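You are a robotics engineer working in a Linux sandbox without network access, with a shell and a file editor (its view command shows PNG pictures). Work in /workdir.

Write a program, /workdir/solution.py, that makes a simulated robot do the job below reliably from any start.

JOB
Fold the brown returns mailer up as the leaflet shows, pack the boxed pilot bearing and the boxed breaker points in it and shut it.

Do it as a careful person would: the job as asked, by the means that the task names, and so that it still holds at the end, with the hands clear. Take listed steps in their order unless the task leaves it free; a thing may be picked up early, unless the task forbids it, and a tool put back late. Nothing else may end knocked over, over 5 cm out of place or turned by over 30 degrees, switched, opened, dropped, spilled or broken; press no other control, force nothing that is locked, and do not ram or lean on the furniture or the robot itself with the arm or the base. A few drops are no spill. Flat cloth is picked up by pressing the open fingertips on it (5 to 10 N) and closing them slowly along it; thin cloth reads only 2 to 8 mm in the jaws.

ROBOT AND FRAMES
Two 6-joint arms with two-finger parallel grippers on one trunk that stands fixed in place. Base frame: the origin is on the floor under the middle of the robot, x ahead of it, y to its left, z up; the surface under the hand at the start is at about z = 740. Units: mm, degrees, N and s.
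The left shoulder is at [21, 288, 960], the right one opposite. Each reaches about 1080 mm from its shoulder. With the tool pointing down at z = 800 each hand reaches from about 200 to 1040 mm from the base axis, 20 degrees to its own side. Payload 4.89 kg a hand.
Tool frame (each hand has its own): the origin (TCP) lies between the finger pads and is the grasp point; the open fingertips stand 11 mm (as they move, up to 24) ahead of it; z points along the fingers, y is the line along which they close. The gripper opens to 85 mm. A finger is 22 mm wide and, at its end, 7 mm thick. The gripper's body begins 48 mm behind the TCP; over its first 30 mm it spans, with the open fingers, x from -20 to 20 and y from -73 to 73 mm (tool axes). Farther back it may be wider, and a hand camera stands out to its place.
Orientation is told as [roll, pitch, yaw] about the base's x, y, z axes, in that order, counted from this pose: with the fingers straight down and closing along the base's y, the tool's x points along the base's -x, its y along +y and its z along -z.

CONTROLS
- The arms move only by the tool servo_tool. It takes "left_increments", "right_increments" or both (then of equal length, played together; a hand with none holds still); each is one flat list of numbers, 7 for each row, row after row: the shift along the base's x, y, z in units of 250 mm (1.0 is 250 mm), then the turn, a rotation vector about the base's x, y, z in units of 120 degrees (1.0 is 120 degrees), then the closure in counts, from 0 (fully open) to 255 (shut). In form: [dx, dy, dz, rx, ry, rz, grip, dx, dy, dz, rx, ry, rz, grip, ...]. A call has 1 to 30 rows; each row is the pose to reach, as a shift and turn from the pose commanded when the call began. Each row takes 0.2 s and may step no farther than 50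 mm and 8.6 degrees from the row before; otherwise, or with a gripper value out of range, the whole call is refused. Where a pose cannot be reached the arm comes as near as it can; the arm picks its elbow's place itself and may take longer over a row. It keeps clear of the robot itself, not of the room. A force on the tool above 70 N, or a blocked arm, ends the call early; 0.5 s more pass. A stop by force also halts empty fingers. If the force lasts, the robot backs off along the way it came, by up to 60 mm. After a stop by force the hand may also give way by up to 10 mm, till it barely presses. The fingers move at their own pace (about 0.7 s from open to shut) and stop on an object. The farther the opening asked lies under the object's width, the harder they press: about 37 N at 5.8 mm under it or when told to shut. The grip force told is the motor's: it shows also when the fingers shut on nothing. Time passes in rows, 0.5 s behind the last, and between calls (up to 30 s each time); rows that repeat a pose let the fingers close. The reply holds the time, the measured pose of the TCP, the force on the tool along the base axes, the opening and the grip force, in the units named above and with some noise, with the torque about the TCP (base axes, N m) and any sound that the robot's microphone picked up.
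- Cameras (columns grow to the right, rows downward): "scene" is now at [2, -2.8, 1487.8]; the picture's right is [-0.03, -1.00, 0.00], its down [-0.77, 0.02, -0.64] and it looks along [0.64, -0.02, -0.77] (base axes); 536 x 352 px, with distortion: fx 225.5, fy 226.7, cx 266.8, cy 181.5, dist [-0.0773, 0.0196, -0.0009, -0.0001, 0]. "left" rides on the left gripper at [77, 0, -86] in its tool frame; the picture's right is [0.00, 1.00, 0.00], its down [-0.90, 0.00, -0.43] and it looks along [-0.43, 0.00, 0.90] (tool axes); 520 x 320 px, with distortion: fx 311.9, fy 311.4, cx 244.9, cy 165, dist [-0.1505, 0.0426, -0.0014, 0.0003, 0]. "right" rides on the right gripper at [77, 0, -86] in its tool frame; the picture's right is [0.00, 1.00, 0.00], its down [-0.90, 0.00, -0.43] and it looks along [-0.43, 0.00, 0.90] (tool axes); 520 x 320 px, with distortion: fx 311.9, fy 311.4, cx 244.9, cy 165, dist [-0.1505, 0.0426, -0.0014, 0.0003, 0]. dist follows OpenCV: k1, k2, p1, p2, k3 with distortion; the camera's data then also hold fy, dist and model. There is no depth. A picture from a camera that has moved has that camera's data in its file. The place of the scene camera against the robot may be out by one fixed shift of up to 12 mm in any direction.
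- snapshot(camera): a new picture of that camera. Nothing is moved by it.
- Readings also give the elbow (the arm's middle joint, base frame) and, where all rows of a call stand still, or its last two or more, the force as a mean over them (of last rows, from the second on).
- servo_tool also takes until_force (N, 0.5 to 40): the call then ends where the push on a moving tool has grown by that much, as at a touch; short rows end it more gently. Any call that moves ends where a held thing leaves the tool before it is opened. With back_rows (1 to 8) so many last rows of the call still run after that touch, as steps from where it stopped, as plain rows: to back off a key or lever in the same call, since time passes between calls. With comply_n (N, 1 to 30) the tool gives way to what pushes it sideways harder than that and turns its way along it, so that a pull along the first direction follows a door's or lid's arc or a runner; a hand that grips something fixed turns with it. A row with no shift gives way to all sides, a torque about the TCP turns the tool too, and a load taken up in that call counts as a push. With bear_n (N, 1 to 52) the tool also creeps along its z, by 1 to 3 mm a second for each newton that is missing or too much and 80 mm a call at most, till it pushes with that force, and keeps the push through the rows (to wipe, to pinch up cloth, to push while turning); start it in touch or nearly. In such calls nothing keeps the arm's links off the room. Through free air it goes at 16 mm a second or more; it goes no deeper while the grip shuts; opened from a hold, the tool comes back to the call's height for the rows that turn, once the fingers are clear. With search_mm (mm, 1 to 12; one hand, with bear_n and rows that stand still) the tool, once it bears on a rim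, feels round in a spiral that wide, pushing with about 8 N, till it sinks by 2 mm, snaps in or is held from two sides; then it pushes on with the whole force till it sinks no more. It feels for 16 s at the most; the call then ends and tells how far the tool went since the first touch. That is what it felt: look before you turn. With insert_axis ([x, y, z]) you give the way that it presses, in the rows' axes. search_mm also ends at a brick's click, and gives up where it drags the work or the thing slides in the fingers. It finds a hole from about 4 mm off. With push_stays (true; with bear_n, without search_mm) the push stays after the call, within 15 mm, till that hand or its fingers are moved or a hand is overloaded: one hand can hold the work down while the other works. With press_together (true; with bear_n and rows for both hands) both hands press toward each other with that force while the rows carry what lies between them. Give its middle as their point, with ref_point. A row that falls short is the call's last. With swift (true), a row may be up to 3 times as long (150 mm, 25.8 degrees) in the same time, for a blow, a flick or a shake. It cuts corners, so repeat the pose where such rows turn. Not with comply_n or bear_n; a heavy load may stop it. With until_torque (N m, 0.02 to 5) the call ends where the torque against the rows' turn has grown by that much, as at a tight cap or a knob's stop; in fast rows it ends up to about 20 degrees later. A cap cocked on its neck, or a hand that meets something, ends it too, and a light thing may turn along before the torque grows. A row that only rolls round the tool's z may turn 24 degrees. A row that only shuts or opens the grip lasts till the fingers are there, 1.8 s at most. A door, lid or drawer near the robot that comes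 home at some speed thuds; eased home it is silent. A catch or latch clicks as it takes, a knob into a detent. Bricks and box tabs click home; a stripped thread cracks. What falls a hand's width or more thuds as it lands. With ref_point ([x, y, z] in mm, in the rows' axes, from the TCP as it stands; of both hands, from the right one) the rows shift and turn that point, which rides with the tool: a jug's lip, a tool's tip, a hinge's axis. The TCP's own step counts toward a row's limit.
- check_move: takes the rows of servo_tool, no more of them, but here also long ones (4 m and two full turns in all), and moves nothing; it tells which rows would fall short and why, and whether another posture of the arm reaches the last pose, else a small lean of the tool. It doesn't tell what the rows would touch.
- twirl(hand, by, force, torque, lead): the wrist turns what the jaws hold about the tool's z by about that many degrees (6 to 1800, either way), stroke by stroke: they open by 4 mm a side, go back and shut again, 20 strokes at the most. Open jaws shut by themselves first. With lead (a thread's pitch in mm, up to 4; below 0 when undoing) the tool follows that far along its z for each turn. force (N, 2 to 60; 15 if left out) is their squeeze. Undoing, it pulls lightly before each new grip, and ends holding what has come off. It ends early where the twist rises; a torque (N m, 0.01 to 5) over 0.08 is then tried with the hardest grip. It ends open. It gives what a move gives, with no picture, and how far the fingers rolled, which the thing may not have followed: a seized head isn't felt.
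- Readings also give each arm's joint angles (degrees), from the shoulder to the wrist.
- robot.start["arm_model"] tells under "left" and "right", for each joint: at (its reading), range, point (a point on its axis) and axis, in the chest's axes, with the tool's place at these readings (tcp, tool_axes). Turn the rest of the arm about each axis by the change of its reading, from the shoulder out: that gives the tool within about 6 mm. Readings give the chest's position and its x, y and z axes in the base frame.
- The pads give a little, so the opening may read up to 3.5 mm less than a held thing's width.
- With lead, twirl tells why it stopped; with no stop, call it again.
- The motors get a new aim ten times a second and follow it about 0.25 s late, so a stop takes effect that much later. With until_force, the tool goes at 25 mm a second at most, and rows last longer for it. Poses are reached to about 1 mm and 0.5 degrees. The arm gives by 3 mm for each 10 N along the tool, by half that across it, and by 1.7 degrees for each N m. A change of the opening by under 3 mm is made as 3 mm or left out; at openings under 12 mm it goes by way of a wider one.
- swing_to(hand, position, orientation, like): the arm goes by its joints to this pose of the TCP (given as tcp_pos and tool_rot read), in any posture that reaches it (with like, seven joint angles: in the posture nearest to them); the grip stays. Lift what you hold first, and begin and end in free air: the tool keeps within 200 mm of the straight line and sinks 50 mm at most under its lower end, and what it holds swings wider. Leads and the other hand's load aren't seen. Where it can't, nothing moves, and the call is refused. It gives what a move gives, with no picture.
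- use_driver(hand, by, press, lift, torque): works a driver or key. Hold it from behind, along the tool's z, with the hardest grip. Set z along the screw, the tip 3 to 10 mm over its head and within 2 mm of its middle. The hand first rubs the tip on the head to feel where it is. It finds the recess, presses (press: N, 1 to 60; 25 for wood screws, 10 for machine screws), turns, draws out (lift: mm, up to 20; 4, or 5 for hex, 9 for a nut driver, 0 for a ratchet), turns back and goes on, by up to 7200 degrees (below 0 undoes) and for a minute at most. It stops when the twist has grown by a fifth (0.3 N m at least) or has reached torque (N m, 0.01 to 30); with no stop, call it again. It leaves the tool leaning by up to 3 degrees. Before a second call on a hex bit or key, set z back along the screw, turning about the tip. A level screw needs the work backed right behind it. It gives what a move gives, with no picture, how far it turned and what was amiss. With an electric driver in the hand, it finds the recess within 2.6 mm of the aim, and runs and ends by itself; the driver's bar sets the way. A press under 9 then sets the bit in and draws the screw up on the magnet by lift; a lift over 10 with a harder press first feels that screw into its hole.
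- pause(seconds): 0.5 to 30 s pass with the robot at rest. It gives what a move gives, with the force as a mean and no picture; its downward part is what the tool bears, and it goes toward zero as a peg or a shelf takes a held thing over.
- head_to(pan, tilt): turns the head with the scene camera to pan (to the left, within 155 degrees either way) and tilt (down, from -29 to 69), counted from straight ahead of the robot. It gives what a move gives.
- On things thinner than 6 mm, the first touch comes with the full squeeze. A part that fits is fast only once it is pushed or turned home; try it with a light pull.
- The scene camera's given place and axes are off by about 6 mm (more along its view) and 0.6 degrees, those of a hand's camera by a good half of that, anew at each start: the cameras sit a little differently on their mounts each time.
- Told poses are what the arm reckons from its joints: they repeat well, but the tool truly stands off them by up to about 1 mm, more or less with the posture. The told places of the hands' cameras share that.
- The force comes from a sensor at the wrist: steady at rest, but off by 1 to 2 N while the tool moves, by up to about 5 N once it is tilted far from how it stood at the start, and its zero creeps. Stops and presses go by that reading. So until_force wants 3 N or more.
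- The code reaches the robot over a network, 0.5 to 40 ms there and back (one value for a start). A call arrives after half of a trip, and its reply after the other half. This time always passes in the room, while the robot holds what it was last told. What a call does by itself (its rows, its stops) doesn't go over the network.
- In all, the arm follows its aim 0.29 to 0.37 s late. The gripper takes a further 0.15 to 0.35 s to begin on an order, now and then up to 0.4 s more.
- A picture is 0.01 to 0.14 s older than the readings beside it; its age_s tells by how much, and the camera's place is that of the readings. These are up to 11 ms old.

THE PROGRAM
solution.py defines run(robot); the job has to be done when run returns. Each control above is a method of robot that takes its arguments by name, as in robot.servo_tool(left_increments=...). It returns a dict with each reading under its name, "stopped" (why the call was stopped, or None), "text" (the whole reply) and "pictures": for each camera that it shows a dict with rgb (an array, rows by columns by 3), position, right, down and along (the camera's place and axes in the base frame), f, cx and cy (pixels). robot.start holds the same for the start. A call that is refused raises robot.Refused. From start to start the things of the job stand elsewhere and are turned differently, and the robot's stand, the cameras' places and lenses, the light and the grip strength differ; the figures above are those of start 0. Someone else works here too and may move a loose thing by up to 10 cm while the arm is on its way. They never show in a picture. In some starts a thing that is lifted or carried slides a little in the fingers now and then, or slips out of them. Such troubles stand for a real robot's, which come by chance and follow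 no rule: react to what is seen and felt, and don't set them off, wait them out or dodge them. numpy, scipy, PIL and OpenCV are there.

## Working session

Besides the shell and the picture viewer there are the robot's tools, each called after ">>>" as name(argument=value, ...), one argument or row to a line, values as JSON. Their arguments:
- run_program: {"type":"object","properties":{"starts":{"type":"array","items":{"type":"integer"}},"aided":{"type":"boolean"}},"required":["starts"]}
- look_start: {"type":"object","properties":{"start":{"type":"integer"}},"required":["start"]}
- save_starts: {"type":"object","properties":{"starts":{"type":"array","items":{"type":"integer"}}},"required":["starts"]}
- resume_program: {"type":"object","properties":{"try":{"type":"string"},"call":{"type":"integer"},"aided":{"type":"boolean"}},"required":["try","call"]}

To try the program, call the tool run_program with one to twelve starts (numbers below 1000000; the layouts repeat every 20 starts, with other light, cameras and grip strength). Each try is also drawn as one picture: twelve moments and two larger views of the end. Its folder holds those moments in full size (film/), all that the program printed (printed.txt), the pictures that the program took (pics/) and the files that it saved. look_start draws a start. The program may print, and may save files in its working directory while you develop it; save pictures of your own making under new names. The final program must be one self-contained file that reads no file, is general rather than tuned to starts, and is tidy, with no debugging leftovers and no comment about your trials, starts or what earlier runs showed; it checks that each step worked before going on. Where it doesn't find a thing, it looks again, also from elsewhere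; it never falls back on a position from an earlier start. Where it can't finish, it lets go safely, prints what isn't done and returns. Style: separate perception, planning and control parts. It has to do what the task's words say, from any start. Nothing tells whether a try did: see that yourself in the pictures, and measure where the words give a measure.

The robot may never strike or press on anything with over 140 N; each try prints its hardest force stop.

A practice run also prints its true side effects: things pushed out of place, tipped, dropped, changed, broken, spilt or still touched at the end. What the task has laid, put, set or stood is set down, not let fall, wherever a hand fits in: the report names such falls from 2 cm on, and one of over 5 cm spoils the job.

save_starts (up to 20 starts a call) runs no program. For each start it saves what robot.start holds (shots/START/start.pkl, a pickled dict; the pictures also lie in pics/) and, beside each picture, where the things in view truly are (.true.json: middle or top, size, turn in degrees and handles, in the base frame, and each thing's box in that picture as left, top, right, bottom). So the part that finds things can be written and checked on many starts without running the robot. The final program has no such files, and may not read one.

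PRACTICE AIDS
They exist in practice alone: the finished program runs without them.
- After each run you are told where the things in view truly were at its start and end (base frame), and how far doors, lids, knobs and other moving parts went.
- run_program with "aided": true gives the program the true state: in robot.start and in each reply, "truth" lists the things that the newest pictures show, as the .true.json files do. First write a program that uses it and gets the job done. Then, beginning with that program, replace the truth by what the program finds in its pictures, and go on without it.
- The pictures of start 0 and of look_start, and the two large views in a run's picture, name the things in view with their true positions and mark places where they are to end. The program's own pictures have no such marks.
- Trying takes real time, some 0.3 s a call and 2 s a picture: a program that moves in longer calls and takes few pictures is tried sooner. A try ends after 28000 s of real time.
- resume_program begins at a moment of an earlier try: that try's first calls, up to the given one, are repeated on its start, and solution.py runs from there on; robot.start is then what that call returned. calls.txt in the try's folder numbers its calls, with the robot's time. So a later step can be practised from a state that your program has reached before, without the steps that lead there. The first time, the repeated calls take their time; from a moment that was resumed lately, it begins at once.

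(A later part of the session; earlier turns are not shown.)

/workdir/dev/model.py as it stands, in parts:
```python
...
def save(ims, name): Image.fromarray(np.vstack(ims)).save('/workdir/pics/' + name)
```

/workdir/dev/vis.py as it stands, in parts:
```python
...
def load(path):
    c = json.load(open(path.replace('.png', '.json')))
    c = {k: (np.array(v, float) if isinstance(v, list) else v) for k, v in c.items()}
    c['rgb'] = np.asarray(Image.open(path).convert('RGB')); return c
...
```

View /workdir/runs/040_start0/film.png

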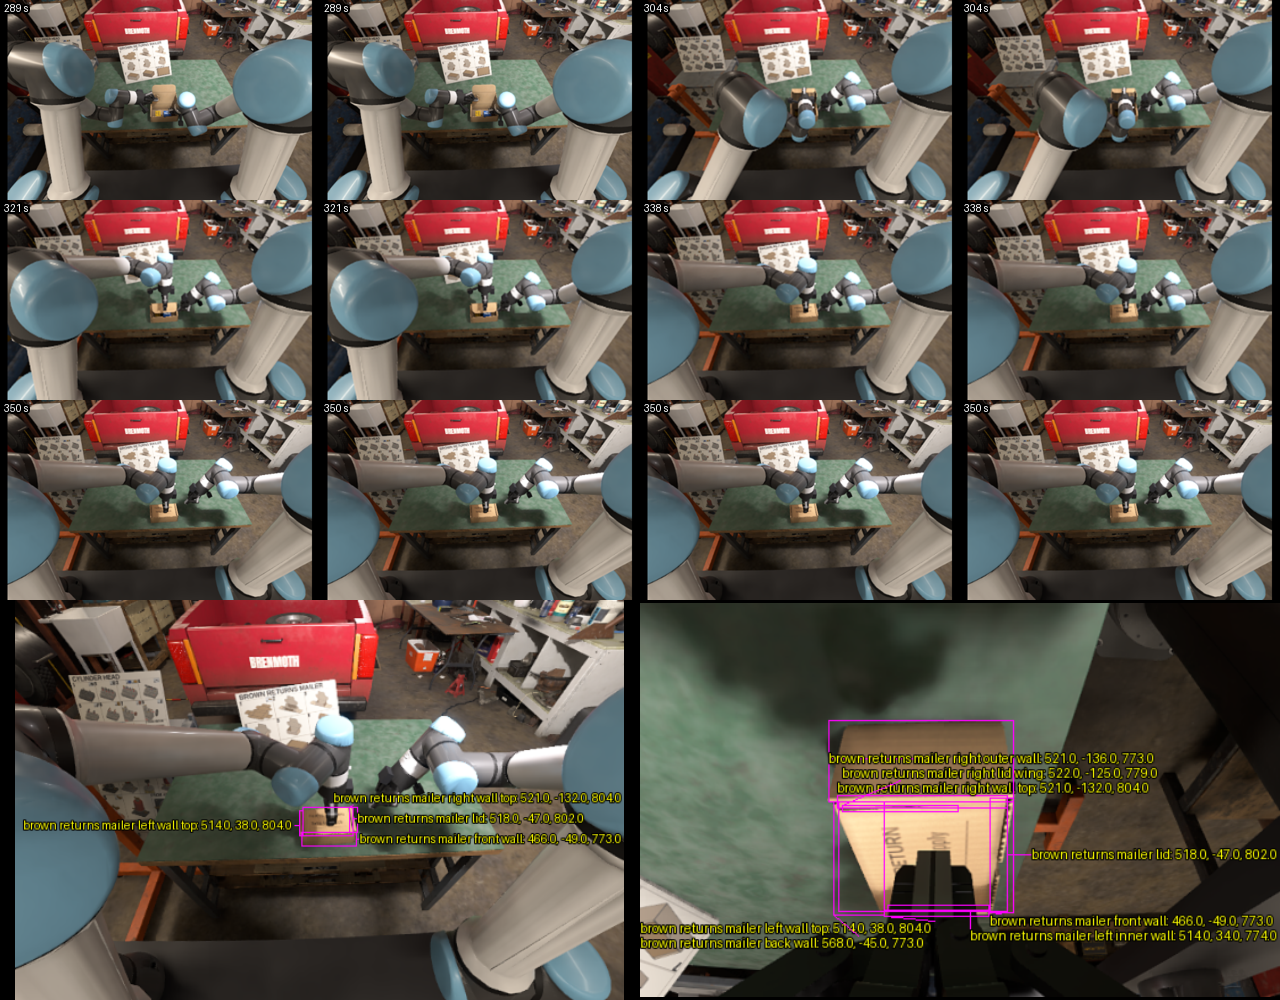

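View /workdir/pics/all_top.png

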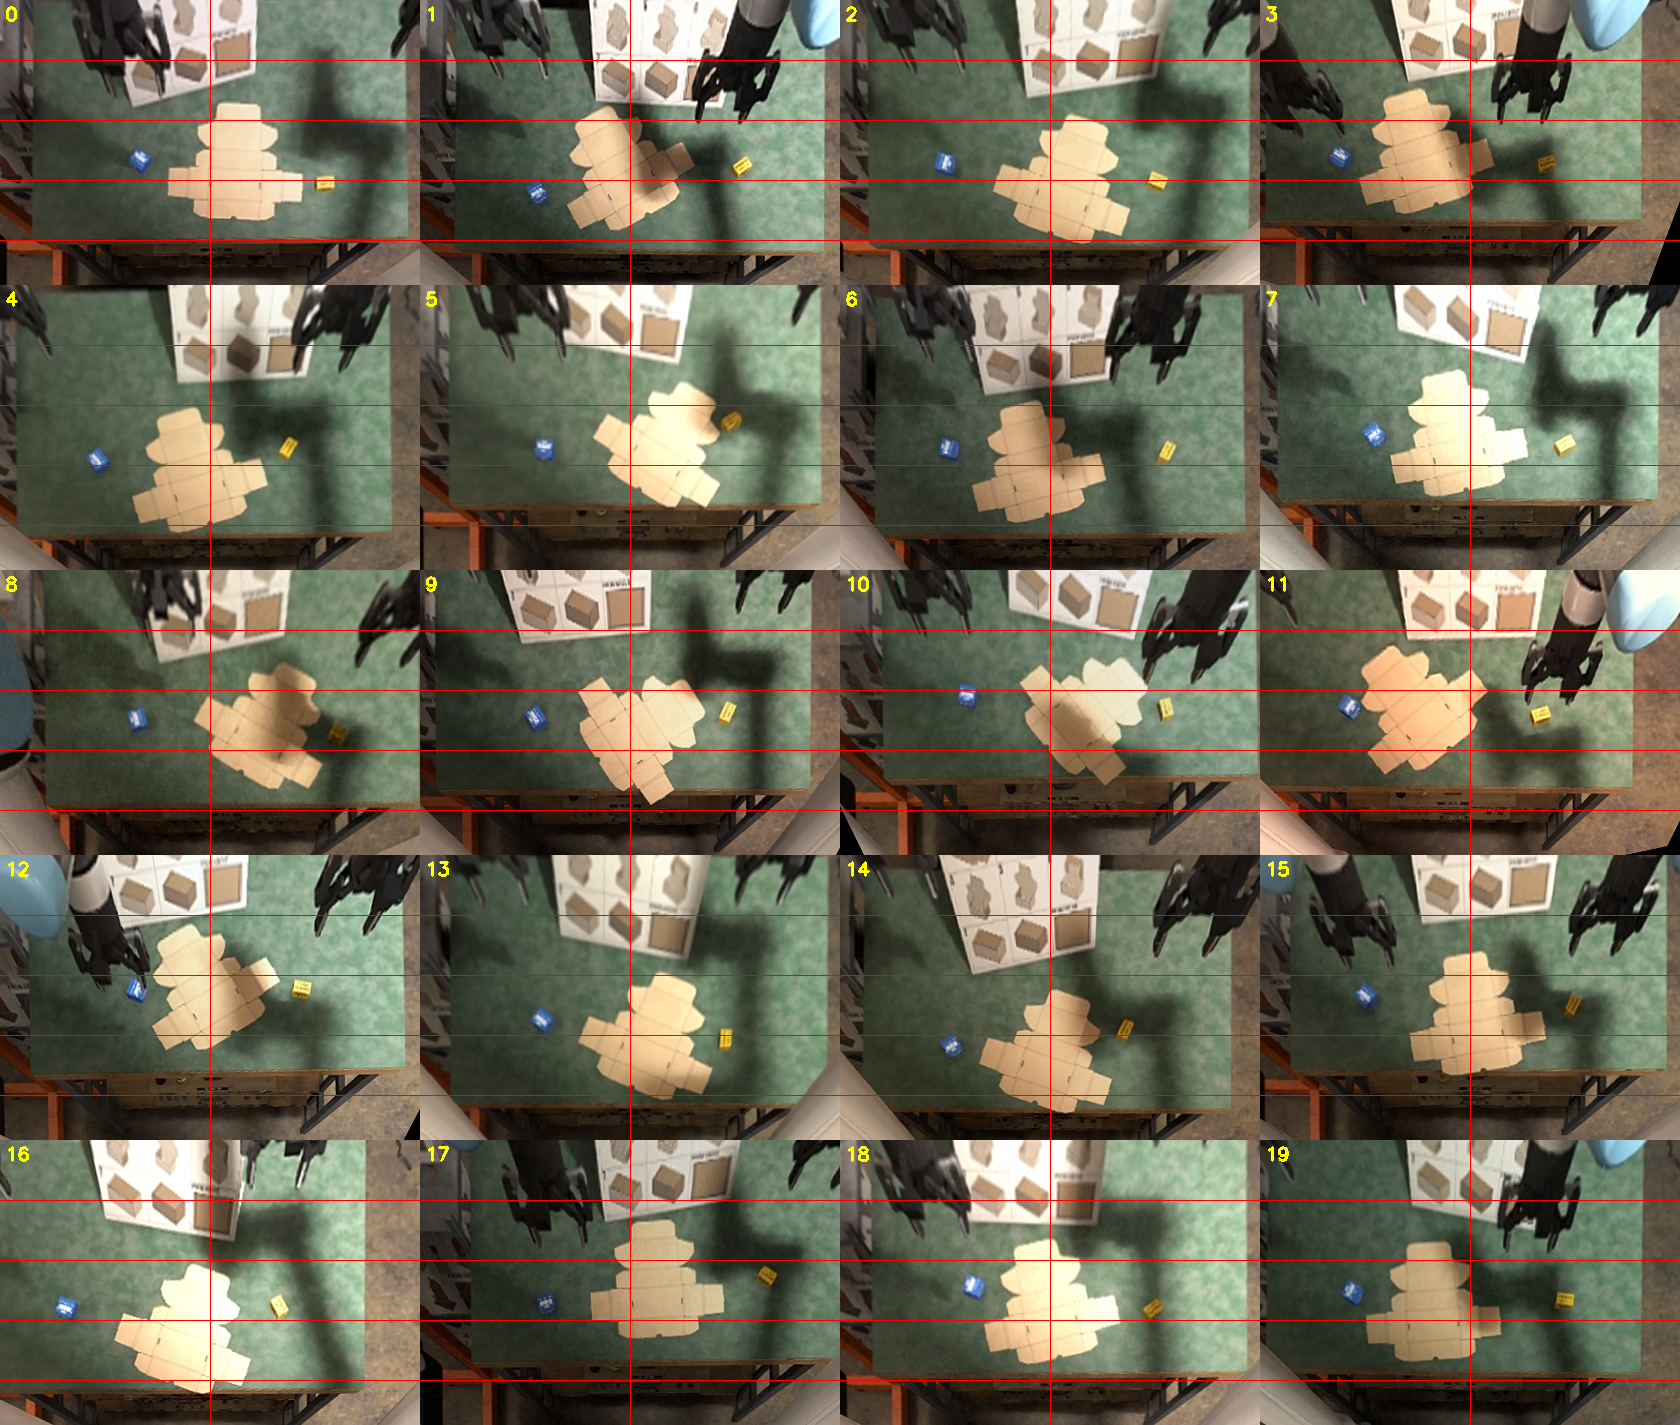

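```bash
cd /workdir
cp -r src dev/src_ctx4
```

```text
(no output)
```

```bash
cd /workdir; cat > dev/p0.py <<'E'
import pickle, numpy as np, cv2
from PIL import Image
ims = []
for s in range(20):
    S = pickle.load(open(f'/workdir/shots/{s}/start.pkl', 'rb'))
    row = [cv2.resize(S['pictures'][c]['rgb'], (208, 128), interpolation=cv2.INTER_AREA) for c in ('left', 'right')]
    ims.append(np.hstack(row))
    if s == 0: print(S.keys(), {k: (v if not hasattr(v, 'shape') else v.shape) for k, v in S['pictures']['left'].items()})
    print(s, S['left_tcp_pos'], S['right_tcp_pos'], S['left_tool_rot'], S['right_tool_rot'], S['head pan, tilt'])
Image.fromarray(np.vstack([np.hstack(ims[i:i + 4]) for i in range(0, 20, 4)])).save('/workdir/pics/hands.png')
E
python3 dev/p0.py
```

```text
dict_keys(['stopped', 'text', 'time_s', 'left_tcp_pos', 'left_tool_rot', 'left_wrist_force', 'left_torque', 'left_grip_width', 'left_grip_force', 'left_joint angles', 'left_elbow', 'right_tcp_pos', 'right_tool_rot', 'right_wrist_force', 'right_torque', 'right_grip_width', 'right_grip_force', 'right_joint angles', 'right_elbow', 'chest position', 'chest axes', 'head pan, tilt', 'pictures', 'arm_model']) {'position': (3,), 'right': (3,), 'down': (3,), 'along': (3,), 'f': 311.9, 'cx': 244.9, 'cy': 165.0, 'fy': 311.4, 'dist': (5,), 'model': 'radial', 'age_s': 0.046, 'rgb': (320, 520, 3)}
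0 [542.9, 139.6, 1048.1] [611.7, -405.8, 1051.6] [0.0, 0.0, 0.0] [0.0, 0.0, 0.0] [-1.8, 50.4]
1 [604.8, 233.6, 1020.9] [527.2, -190.2, 1008.8] [0.0, -0.1, 0.0] [0.0, -0.1, -0.1] [4.1, 52.3]
2 [562.8, 217.7, 1037.6] [648.1, -375.4, 1000.4] [0.0, 0.0, 0.0] [0.0, 0.0, 0.1] [-5.0, 54.6]
3 [511.2, 343.4, 991.8] [552.1, -103.0, 981.8] [0.0, -0.1, -0.1] [0.0, 0.0, -0.1] [11.5, 48.7]
4 [614.6, 386.4, 1015.9] [566.4, -221.0, 1026.5] [0.0, 0.0, 0.0] [0.0, 0.0, 0.0] [7.6, 53.2]
5 [537.1, 160.9, 1078.8] [637.9, -379.8, 1056.4] [0.0, 0.0, 0.0] [-0.1, -0.1, 0.0] [-1.6, 50.3]
6 [668.5, 227.7, 977.1] [531.1, -178.7, 1044.3] [0.1, 0.0, 0.0] [0.0, 0.0, 0.0] [-5.7, 51.8]
7 [674.9, 267.1, 1037.8] [660.5, -299.6, 1003.3] [0.0, -0.1, 0.0] [0.0, 0.0, 0.0] [1.8, 49.2]
8 [672.4, 79.5, 974.5] [545.1, -356.9, 1033.1] [0.0, 0.1, 0.0] [0.0, 0.1, 0.1] [-10.9, 49.4]
9 [656.4, 229.7, 1077.2] [713.0, -288.6, 995.3] [-0.1, 0.1, -0.2] [0.0, 0.1, -0.1] [3.0, 49.7]
10 [661.3, 210.7, 1004.9] [502.4, -248.0, 1053.4] [0.0, 0.0, 0.0] [0.0, 0.1, 0.0] [-4.3, 47.9]
11 [659.2, 425.6, 1009.4] [530.2, -181.2, 975.9] [0.0, 0.0, 0.0] [0.0, 0.0, 0.0] [13.0, 44.7]
12 [524.3, 197.9, 975.2] [538.6, -254.8, 1062.2] [0.0, 0.0, 0.0] [0.0, 0.0, 0.0] [8.3, 44.8]
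13 [677.2, 269.3, 1002.9] [705.3, -286.3, 982.6] [0.0, 0.0, 0.0] [0.0, 0.0, 0.0] [4.1, 53.4]
14 [689.1, 303.5, 1025.5] [508.9, -234.8, 1074.4] [0.0, 0.0, 0.0] [0.1, 0.0, 0.0] [4.5, 54.3]
15 [553.5, 221.0, 984.6] [586.2, -278.4, 980.7] [0.1, 0.1, -0.2] [0.0, 0.0, 0.0] [2.2, 49.5]
16 [562.4, 418.0, 1070.9] [631.2, -120.0, 1035.5] [0.0, 0.0, 0.0] [0.0, 0.0, 0.0] [5.6, 54.2]
17 [541.0, 145.1, 1032.6] [685.4, -393.2, 1008.0] [-0.1, 0.0, -0.1] [-0.1, 0.0, 0.0] [-0.5, 49.2]
18 [559.7, 221.1, 1021.7] [668.5, -245.6, 1071.9] [0.0, 0.0, 0.0] [0.0, 0.0, 0.0] [-1.9, 50.0]
19 [658.3, 436.4, 1021.5] [549.3, -112.2, 995.4] [0.0, 0.0, 0.0] [0.0, 0.0, 0.0] [4.2, 49.8]
```

View /workdir/pics/hands.png

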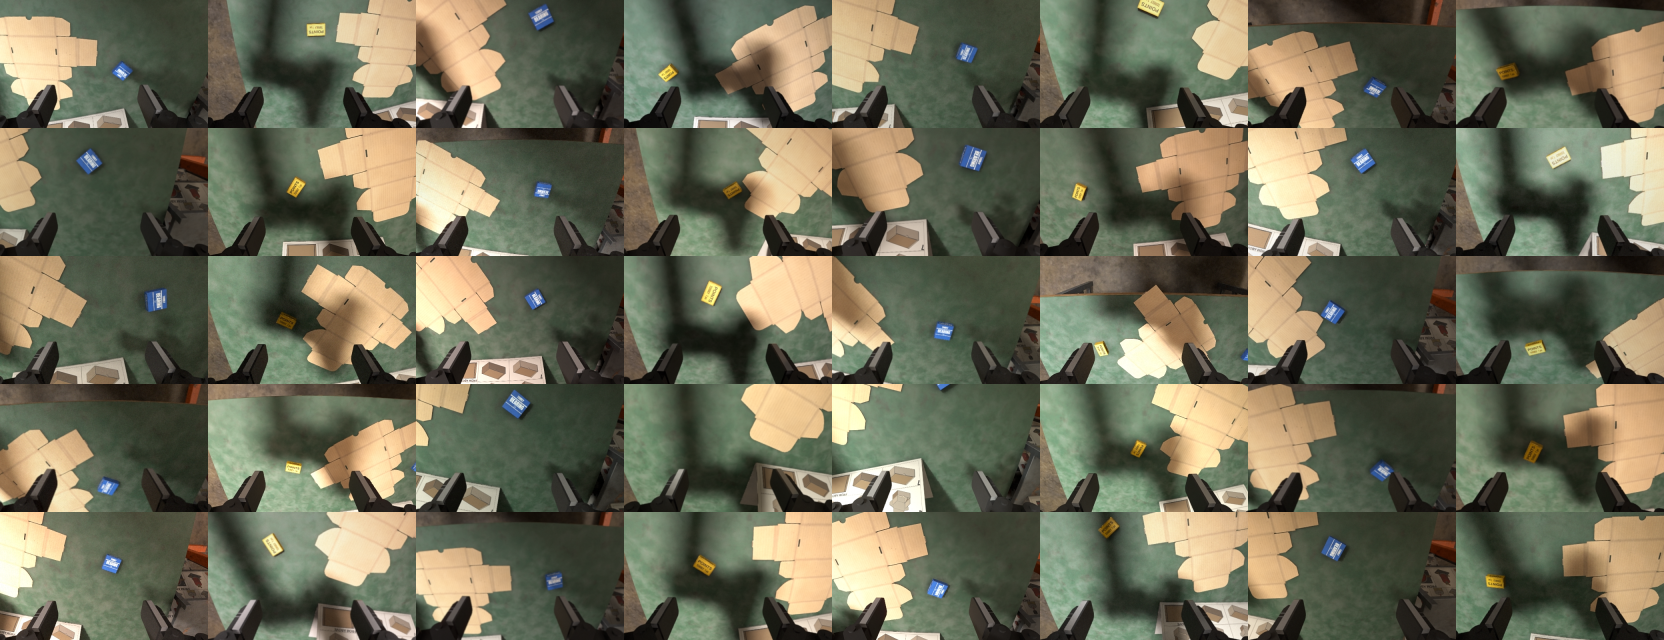

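```bash
cd /workdir && ls && wc -l src/*.py dev/*.py && cat src/a_geom.py
```

```text
dev
pics
runs
shots
solution.py
src
start0
  214 src/a_geom.py
  230 src/c_plan.py
  117 src/d_control.py
   13 dev/build.py
    7 dev/c1.py
    9 dev/c2.py
    9 dev/c3.py
   13 dev/c4.py
   13 dev/c5.py
   38 dev/devlib.py
   24 dev/e1.py
   37 dev/e2.py
   13 dev/e3.py
   28 dev/e4.py
   11 dev/e5.py
   21 dev/e6.py
   25 dev/e7.py
   15 dev/e8.py
   57 dev/lib0.py
   24 dev/lib1.py
  109 dev/model.py
   10 dev/p0.py
   29 dev/vis.py
 1066 total
"""Folds the returns mailer, packs the two boxed parts into it and shuts it."""
import re
from dataclasses import dataclass, field, replace

import cv2
import numpy as np
from scipy import ndimage
from scipy.optimize import least_squares
from scipy.spatial.transform import Rotation

# ======================================================================================
# Geometry (mm and degrees)
# ======================================================================================


def vec(*values):
    return np.array(values, float)


EX, EY, EZ = vec(1, 0, 0), vec(0, 1, 0), vec(0, 0, 1)
TOOL_DOWN = np.diag([-1.0, 1.0, -1.0])
SIDES = {"left": 1, "right": -1}
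OTHER = {"left": "right", "right": "left"}


def unit(v):
    return v / np.linalg.norm(v)


def sind(angle):
    return np.sin(np.radians(angle))


def cosd(angle):
    return np.cos(np.radians(angle))


def wrap(angle, period=360.0):
    return (angle + period / 2) % period - period / 2


def turn(axis, angle):
    return Rotation.from_rotvec(unit(np.asarray(axis, float)) * np.radians(angle)).as_matrix()


def ramp(value, start, end):
    """0 up to `start`, 1 from `end` on, linear between."""
    return float(np.clip((value - start) / (end - start), 0.0, 1.0))


def sweep(start, end, step):
    """Values from just after `start` up to `end`, at most `step` apart."""
    count = max(1, int(np.ceil(abs(end - start) / step)))
    return np.linspace(start, end, count + 1)[1:]


@dataclass(frozen=True)
class Frame:
    """A place and a set of axes (the columns of `axes`) in the base frame."""

    origin: np.ndarray
    axes: np.ndarray

    @staticmethod
    def flat(x, y, z, yaw):
        return Frame(vec(x, y, z), turn(EZ, yaw))

    @property
    def yaw(self):
        return float(np.degrees(np.arctan2(self.axes[1, 0], self.axes[0, 0])))

    def at(self, *point):
        return self.origin + self.axes @ vec(*point)

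    def place(self, points):
        return self.origin + np.asarray(points, float) @ self.axes.T

    def local(self, points):
        return (np.asarray(points, float) - self.origin) @ self.axes

    def child(self, origin, axes):
        return Frame(self.place(origin), self.axes @ axes)


@dataclass(frozen=True)
class Pose:
    """A tool pose with the opening of the jaws."""

    position: np.ndarray
    axes: np.ndarray
    opening: float

    def moved(self, shift):
        return replace(self, position=self.position + shift)

    def backed(self, distance):
        return self.moved(-distance * self.axes[:, 2])

    def opened(self, opening):
        return replace(self, opening=opening)


def tool_axes(pointing, camera_side):
    """Tool axes with the fingers along `pointing` and the camera toward `camera_side`."""
    z = unit(pointing)
    x = unit(camera_side - z * (camera_side @ z))
    return np.column_stack([x, np.cross(z, x), z])


def tip_length(opening):
    """How far the fingertips stand ahead of the TCP: the fingers swing on links."""
    return float(np.sqrt(57.5**2 - (opening / 2 - 5.7) ** 2) - 33.1)


def tip_pose(point, axes, opening, x=0.0, y=0.0):
    """The pose that puts the spot (x, y) of the fingertips' plane at `point`."""
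    return Pose(point - axes @ vec(x, y, tip_length(opening)), axes, opening)


# --------------------------------------------------------------------------------------
# The mailer as a tree of hinged panels.  Mailer frame: origin on the table under the
# middle of the floor, X toward the lid, Y to the left.  Panel frame: origin on its
# crease, x from the crease to the free edge, z out of the face that ends up inside.
# --------------------------------------------------------------------------------------

CARD = 3.0
HALF_DEPTH = 51.5
HALF_WIDTH = 88.3
WALL = 63.0
WALL_HALF = 84.9
WALL_TOP = 6.8
INNER_WALL = 60.0
EAR = 45.0
LID = 99.1
LID_HALF = 77.0
WING = 52.5
TUCK = 56.7


@dataclass(frozen=True)
class Panel:
    parent: str
    hinge: tuple
    heading: float
    outline: np.ndarray


def both_halves(half):
    """The outline whose half at y >= 0 is given, from the crease outward."""
    half = np.array(half, float)
    return np.vstack([half * [1, -1], half[::-1]])


def rounded(centre, radius, start, end, count=5):
    return [(centre[0] + radius * cosd(a), centre[1] + radius * sind(a)) for a in np.linspace(start, end, count)]


def build_panels():
    def flipped(points, sign):
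        points = np.array(points, float) * [1, -sign]
        return points if sign < 0 else points[::-1]

    ear = [(0, 1.8), (41, 1.8), (EAR, 5.8), (EAR, 45), (21, 59), (0, 60.5)]
    wing = [(0, 1.8), (8, 2.8), (17, 6.3), (26, 12.3), (35, 20.3), (44, 31.3), (52, 43.3), (WING, 72.3), (0, 90.8)]
    notch = rounded((WALL, 0), 10, 90, 170)
    tuck = [(0, 72)] + rounded((TUCK - 20, 52), 20, 90, 0)
    panels = {
        "floor": Panel("", (0, 0), 0, both_halves([(-HALF_DEPTH, HALF_WIDTH), (HALF_DEPTH, HALF_WIDTH)])),
        "front": Panel("floor", (-HALF_DEPTH, 0), 180, both_halves([(0, WALL_HALF), (WALL, WALL_HALF)] + notch)),
        "back": Panel("floor", (HALF_DEPTH, 0), 0, both_halves([(0, WALL_HALF), (WALL, WALL_HALF)])),
        "lid": Panel("back", (WALL, 0), 0, both_halves([(0, LID_HALF), (LID, LID_HALF)])),
        "tuck": Panel("lid", (LID, 0), 0, both_halves(tuck)),
    }
    for side, s in SIDES.items():
        panels[side + " front ear"] = Panel("front", (0, -s * WALL_HALF), -s * 90, flipped(ear, -s))
        panels[side + " back ear"] = Panel("back", (0, s * WALL_HALF), s * 90, flipped(ear, s))
        panels[side + " wing"] = Panel("lid", (0, s * LID_HALF), s * 90, flipped(wing, s))
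        panels[side + " outer"] = Panel(
            "floor", (0, s * HALF_WIDTH), s * 90, both_halves([(0, HALF_DEPTH), (WALL, HALF_DEPTH)])
        )
        panels[side + " top"] = Panel(side + " outer", (WALL, 0), 0, both_halves([(0, 47.5), (WALL_TOP, 47.5)]))
        panels[side + " inner"] = Panel(side + " top", (WALL_TOP, 0), 0, both_halves([(0, 47.3), (INNER_WALL, 44.5)]))
    return panels


PANELS = build_panels()


@dataclass(frozen=True)
class Mailer:
    """Where the mailer lies and how far each crease is folded."""

    frame: Frame
    angles: dict = field(default_factory=dict)

    def angle(self, name):
        return self.angles.get(name, 0.0)

    def folded(self, changes):
        return Mailer(self.frame, {**self.angles, **changes})

    def panel(self, name):
        part = PANELS[name]
        if not part.parent:
            return self.frame.child(vec(0, 0, CARD / 2), np.eye(3))
        c, s = cosd(part.heading), sind(part.heading)
        ca, sa = cosd(self.angle(name)), sind(self.angle(name))
        axes = np.array([[c * ca, -s, -c * sa], [s * ca, c, -s * sa], [sa, 0.0, ca]])
        return self.panel(part.parent).child(vec(*part.hinge, 0), axes)


def rest_angle(folded_to):
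    """Where a crease comes to rest after it has been folded so far."""
    return max(0.0, 0.6 * (folded_to - 15.0))
```

```bash
cd /workdir && cat src/c_plan.py src/d_control.py
```

```text
from a_geom import *  # dev
# ======================================================================================
# Planning: tool paths from the mailer's geometry
# ======================================================================================

SHUT = 0.0
PAD_HALF = 11.0
PAD_THICK = 7.0
LIFT_OPENING = 60.0
ITEM_TIP_HEIGHT = 5.0


def grip_pose(panel, point, slant, opening, camera_side):
    """Jaws astride a panel with the fingertips at `point` of it (once they are shut).

    The fingers come from the panel's free edge, slanted toward its +y by `slant`;
    the camera lies on the side of the panel's y that `camera_side` (+1 or -1) gives.
    """
    outward = panel.axes @ vec(cosd(slant), sind(slant), 0)
    across = panel.axes @ vec(-sind(slant), cosd(slant), 0)
    axes = tool_axes(-outward, camera_side * across)
    return tip_pose(panel.at(*point, 0), axes, SHUT).opened(opening)


def edge_pose(mailer, name, point, angle, camera_side):
    """The far pad of the open jaws against the edge of a flap that is raised by `angle`."""
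    outward, along, up = mailer.folded({name: 0.0}).panel(name).axes.T
    lean = 4.0 + 0.5 * angle
    axes = tool_axes(-up * cosd(lean) - outward * sind(lean), camera_side * along)
    far = np.sign(axes[:, 1] @ outward) * LIFT_OPENING / 2
    return tip_pose(mailer.folded({name: angle}).panel(name).at(*point, -CARD / 2), axes, LIFT_OPENING, y=far)


@dataclass(frozen=True)
class EdgeLift:
    """Raising a flat flap by the friction of one pad on its edge."""

    beside: Pose
    bite: list
    lift: list
    release: list


def edge_lift(mailer, name, length, along, camera_side, top, bite):
    def pose(radius, angle):
        return edge_pose(mailer, name, (radius, along), angle, camera_side)

    rest = rest_angle(top)
    return EdgeLift(
        beside=pose(length + 9, 0).moved(-1.0 * EZ),
        bite=[pose(length - bite, 0).moved(-0.5 * EZ)],
        lift=[pose(length - bite, angle) for angle in sweep(0, top, 5)],
        release=[pose(length - bite * ramp(a, rest, top), a) for a in sweep(top, rest, 8)] + [pose(length + 8, rest)],
    )


def pin_pose(mailer, hand, point):
    """Open fingers on the flat card, one behind the other, the hand leaning to its own side."""
    away = SIDES[hand] * mailer.frame.axes[:, 1]
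    axes = tool_axes(-EZ * cosd(22) - away * sind(22), away)
    return tip_pose(mailer.frame.at(*point, CARD), axes, 85.0, x=PAD_HALF)


def front_grip(mailer, hand, angle, opening=SHUT, slant=25.0):
    s = SIDES[hand]
    return grip_pose(mailer.folded({"front": angle}).panel("front"), (36, -s * 32), -s * slant, opening, -s)


def back_ear_grip(mailer, hand, wall, ear, opening=SHUT):
    s = SIDES[hand]
    panel = mailer.folded({"back": wall, hand + " back ear": ear}).panel(hand + " back ear")
    return grip_pose(panel, (22, -s * 32), -s * 52, opening, s)


def side_axes(mailer, side, lean, swing=0.0):
    """The hand leaning out to one side and swung toward the lid, its camera toward the front."""
    forward, left, up = mailer.frame.axes.T
    away = SIDES[side] * left * cosd(swing) + forward * sind(swing)
    return tool_axes(-up * cosd(lean) - away * sind(lean), -forward)


def touch_pose(point, normal, axes):
    """The shut fingertips, in line with `point`, just touching a face that looks along `normal`."""
    reach = PAD_HALF * abs(axes[:, 0] @ normal) + PAD_THICK * abs(axes[:, 1] @ normal)
    return tip_pose(point + reach * normal, axes, SHUT)


def ear_pose(mailer, side, wall, angle):
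    """The shut fingertips low on the outer face of an ear that is folded by `angle`."""
    end = 1 if wall == "back" else -1
    name = f"{side} {wall} ear"
    panel = mailer.folded({name: angle}).panel(name)
    point = panel.at(32, -SIDES[side] * end * 12, -CARD / 2)
    point[2] = max(point[2], mailer.frame.origin[2] + 15)
    lean = np.interp(angle, (40, 130), (55, 40))
    swing = end * np.interp(angle, (-40, 30, 130), (30, 5, -18))
    return touch_pose(point, -panel.axes[:, 2], side_axes(mailer, side, lean, swing))


def ear_push(mailer, side, wall):
    """Poses that come down behind an ear, fold it nearly flat and leave it."""
    push = [ear_pose(mailer, side, wall, a) for a in np.linspace(-48 if wall == "back" else -20, 172, 18)]
    leave = [ear_pose(mailer, side, wall, a) for a in np.linspace(150, 62, 5)]
    return [push[0].backed(60)] + push, leave + [leave[-1].backed(60)]


def wall_nudge(mailer, side):
    """Poses that set the back wall upright from behind."""
    axes = side_axes(mailer, side, 60, 30)

    def pose(angle):
        panel = mailer.folded({"back": angle}).panel("back")
        return touch_pose(panel.at(42, SIDES[side] * 68, -CARD / 2), -panel.axes[:, 2], axes)

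    return [pose(55).backed(70), pose(55), pose(97), pose(75), pose(75).backed(70)]


def side_pose(mailer, side, y, z, lean, opening=SHUT):
    """The tip of the inner finger at (y, z) from a side wall's crease; the jaws close across that wall."""
    s = SIDES[side]
    axes = side_axes(mailer, side, lean)
    return tip_pose(mailer.frame.at(0, s * (HALF_WIDTH + y), z), axes, opening, y=-s * opening / 2)


def tipped(mailer, side, angle):
    """The mailer rolled about the far edge of its floor, so that `side` comes off the table."""
    frame, s = mailer.frame, SIDES[side]
    edge, roll = frame.at(0, -s * HALF_WIDTH, 0), turn(frame.axes[:, 0], s * angle)
    return Mailer(Frame(edge + roll @ (frame.origin - edge), roll @ frame.axes), mailer.angles)


@dataclass(frozen=True)
class SideRoll:
    """Raising a side flap, rolling it over the ears and squeezing it into a double wall."""

    beside: list
    under: list
    start: list
    over: list
    astride: list
    squeeze: list
    leave: list


def side_roll(mailer, side):
    def pose(y, z, lean=0.0, opening=SHUT):
        return side_pose(mailer, side, y, z, lean, opening)

    def raising(angle):
        lean = np.interp(angle, (20, 90), (50, 25))
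        return pose(112 * cosd(angle) + 8 * sind(angle), 1.5 + 112 * sind(angle) - 8 * cosd(angle), lean)

    def bending(angle):
        lean = np.interp(angle, (0, 75), (25, 0))
        return pose(-3 - 38 * sind(angle) + 8 * cosd(angle), 64.5 + 38 * cosd(angle) + 8 * sind(angle), lean)

    astride = [(-36, 76, 10, 66), (-36, 70, 20, 60), (-36, 66, 20, 50), (-36, 50, 12, 44), (-34, 32, 0, 38)]
    astride += [(-25.5, 32, 0, 28), (-25.5, 13, 0, 28)]
    return SideRoll(
        beside=[pose(170, 80, 50), pose(150, 9, 50)],
        under=[pose(112, 9, 50)],
        start=[raising(25)],
        over=[raising(a) for a in sweep(25, 90, 7)] + [bending(a) for a in sweep(0, 75, 10)],
        astride=[pose(-36, 80, 0, w) for w in (*sweep(0, 66, 8), 66, 66)] + [pose(*values) for values in astride],
        squeeze=[pose(2.0 - w, 13, 0, w) for w in (24, 20, 16, 12)] + [pose(-8.4, 13, 0, 10).opened(SHUT)],
        leave=[pose(-15.4, 13, 0, 24)] * 3 + [pose(-15.4, 84, 0, 24)],
    )


def rim_pose(mailer, side, along=0.0):
    """The shut fingertips on top of a double wall."""
    return side_pose(mailer, side, -WALL_TOP / 2, WALL + CARD, 0).moved(along * mailer.frame.axes[:, 0])


def side_grip(mailer, hand, opening=SHUT):
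    """Jaws astride the hand's own double wall, leaning to the front, clear of the wing."""
    forward, _, up = mailer.frame.axes.T
    axes = tool_axes(-up * cosd(25) + forward * sind(25), -forward)
    return tip_pose(mailer.frame.at(-14, SIDES[hand] * (HALF_WIDTH - WALL_TOP / 2), 43), axes, 10.0).opened(opening)


def tuck_grip(mailer, hand, lid, tuck, opening=SHUT):
    """Jaws on the tuck flap, from its free edge."""
    return grip_pose(mailer.folded({"lid": lid, "tuck": tuck}).panel("tuck"), (24, 0), 0, opening, SIDES[hand])


def wing_pose(mailer, side, angle):
    """The shut fingertips on the outer face of a wing that is folded by `angle`."""
    name = side + " wing"
    panel = mailer.folded({name: angle}).panel(name)
    swing = np.interp(angle, (-30, 30, 130), (25, 0, -26))
    return touch_pose(panel.at(38, -SIDES[side] * 58, -CARD / 2), -panel.axes[:, 2], side_axes(mailer, side, 58, swing))


def wing_push(mailer, side, top=180.0):
    """Poses that come in behind a wing, fold it flat onto the lid and leave it."""
    push = [wing_pose(mailer, side, a) for a in np.linspace(-25, top, 18)]
    leave = [wing_pose(mailer, side, a) for a in np.linspace(160, 66, 5)]
    return [push[0].backed(50)] + push, leave + [leave[-1].backed(50)]


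def ridge_pose(mailer, hand, lid, tuck, lean, opening, reach=None):
    """Open jaws over the ridge between lid and tuck flap, leaning to the front by `lean`.

    The rear fingertip lies on the lid, `reach` from the ridge, or else where the other one meets the flap.
    """
    forward, left, up = mailer.frame.axes.T
    axes = tool_axes(-up * cosd(lean) + forward * sind(lean), SIDES[hand] * left)
    rear, front = lid - lean, lean + 180.0 - lid - tuck
    if reach is None:
        across = opening - CARD / 2 * (1 / cosd(rear) + 1 / cosd(front))
        reach = across / (sind(rear) / cosd(rear) + sind(front) / cosd(front)) / cosd(rear)
    panel = mailer.folded({"back": 90.0, "lid": lid}).panel("lid")
    return tip_pose(panel.at(LID - reach, 0, -CARD / 2), axes, opening, y=np.sign(axes[:, 1] @ forward) * opening / 2)


def rim_pin(mailer, hand):
    """The shut fingertips on the outer edge of the hand's own double wall, leaning out of the lid's way."""
    s = SIDES[hand]
    _, left, up = mailer.frame.axes.T
    axes = tool_axes(-up * cosd(28) - s * left * sind(28), s * left)
    return tip_pose(mailer.frame.at(-10, s * (HALF_WIDTH + CARD / 2), WALL + CARD), axes, SHUT, x=-4.0)


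def item_rest(mailer, hand, offset, width, tilt):
    """A part `width` wide on its lower edge in the half of the box across from the hand, which leans by `tilt`."""
    s = SIDES[hand]
    axes = side_axes(mailer, hand, tilt)
    edge = mailer.frame.at(-2, -s * (offset - width / 2), CARD)
    return tip_pose(edge, axes, width, y=s * width / 2).backed(ITEM_TIP_HEIGHT)
from a_geom import *  # dev
# ======================================================================================
# Control: the two hands
# ======================================================================================


class Trouble(Exception):
    """A step did not go as planned."""


def blend(a, b, share):
    rotation = Rotation.from_matrix(b.axes @ a.axes.T).as_rotvec()
    return Pose(
        a.position + (b.position - a.position) * share,
        Rotation.from_rotvec(rotation * share).as_matrix() @ a.axes,
        a.opening + (b.opening - a.opening) * share,
    )


def turn_between(a, b):
    return float(np.degrees(Rotation.from_matrix(b.axes @ a.axes.T).magnitude()))


class Hands:
    """Plays tool paths.  `pose` is where each hand is meant to be, `aim` what the robot was last told."""

    ROWS_PER_CALL = 30

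    def __init__(self, robot):
        self.robot = robot
        self.reading = robot.start
        self.pose = {hand: self.measured(hand) for hand in SIDES}
        self.aim = dict(self.pose)

    def measured(self, hand):
        axes = Rotation.from_euler("xyz", self.reading[hand + "_tool_rot"], degrees=True).as_matrix() @ TOOL_DOWN
        return Pose(vec(*self.reading[hand + "_tcp_pos"]), axes, min(85.0, self.width(hand)))

    def width(self, hand):
        return float(self.reading[hand + "_grip_width"])

    def force(self, hand):
        return vec(*self.reading[hand + "_wrist_force"])

    def torque(self, hand):
        return vec(*self.reading[hand + "_torque"])

    def move(self, paths, step=45.0, twist=8.0, settle=0, **options):
        """Take each hand through its poses, in step with the other; False if a touch ended the move."""
        rows = self._rows(paths, step, twist)
        rows += rows[-1:] * settle
        interruptions = 0
        while rows:
            batch = rows[: self.ROWS_PER_CALL]
            stopped = self._play(batch, options)
            if not stopped:
                rows = rows[len(batch) :]
            elif "left the tool" in stopped and interruptions < 4:
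                # Flaps that spring about between the jaws count as lost; real losses show in the checks.
                interruptions += 1
                done = int(re.search(r"row (\d+)", stopped).group(1)) - 1
                rest = rows[max(done, 0) :]
                rows = self._rows({hand: [row[hand] for row in rest] for hand in paths}, step, twist)
            elif "until_force" in options:
                return False
            else:
                raise Trouble(f"a move was cut short ({stopped})")
        return True

    def _rows(self, paths, step, twist):
        rows, last = [], {hand: self.pose[hand] for hand in paths}
        for index in range(max(len(path) for path in paths.values())):
            goal = {hand: path[min(index, len(path) - 1)] for hand, path in paths.items()}
            need = max(
                max(np.linalg.norm(goal[h].position - last[h].position) / step, turn_between(last[h], goal[h]) / twist)
                for h in paths
            )
            count = max(1, int(np.ceil(need)))
            rows += [{h: blend(last[h], goal[h], (k + 1) / count) for h in paths} for k in range(count)]
            last = goal
        return rows

    def _play(self, rows, options):
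        moving = list(rows[0])
        held = {hand: self.pose[hand] for hand in SIDES if hand not in moving and self.aim[hand] is not self.pose[hand]}
        rows = [{**held, **row} for row in rows]
        increments = {hand + "_increments": self._increments(hand, [row[hand] for row in rows]) for hand in rows[0]}
        self.reading = self.robot.servo_tool(**increments, **options)
        self.pose.update(rows[-1])
        self.aim.update(rows[-1])
        stopped = self.reading["stopped"]
        astray = [h for h in moving if np.linalg.norm(self.measured(h).position - self.pose[h].position) > 20]
        if stopped or astray or "short" in self.reading["text"]: log("  !!", stopped, astray, [l for l in self.reading["text"].split("\n") if "short" in l])  # dev
        heard(self.reading)  # dev
        for hand in SIDES if stopped else astray:
            self.aim[hand] = self.measured(hand).opened(self.pose[hand].opening)
            if hand in moving:
                self.pose[hand] = self.aim[hand]
        return stopped or ("pose not reached" if astray else None)

    def _increments(self, hand, poses):
        start, numbers = self.aim[hand], []
        for pose in poses:
            rotation = Rotation.from_matrix(pose.axes @ start.axes.T).as_rotvec(degrees=True)
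            closure = int(round(np.clip(255 * (1 - pose.opening / 85.0), 0, 255)))
            numbers += [*map(float, (pose.position - start.position) / 250), *map(float, rotation / 120), closure]
        return numbers

    def go(self, hand, *poses, **options):
        return self.move({hand: list(poses)}, **options)

    def jaws(self, opening, *hands):
        self.move({hand: [self.pose[hand].opened(opening)] for hand in hands}, settle=1)

    def touch(self, hand, shift, force=4.0):
        """Shift the hand until it meets something; True if it did."""
        return not self.go(hand, self.pose[hand].moved(shift), step=3.0, until_force=force)
```

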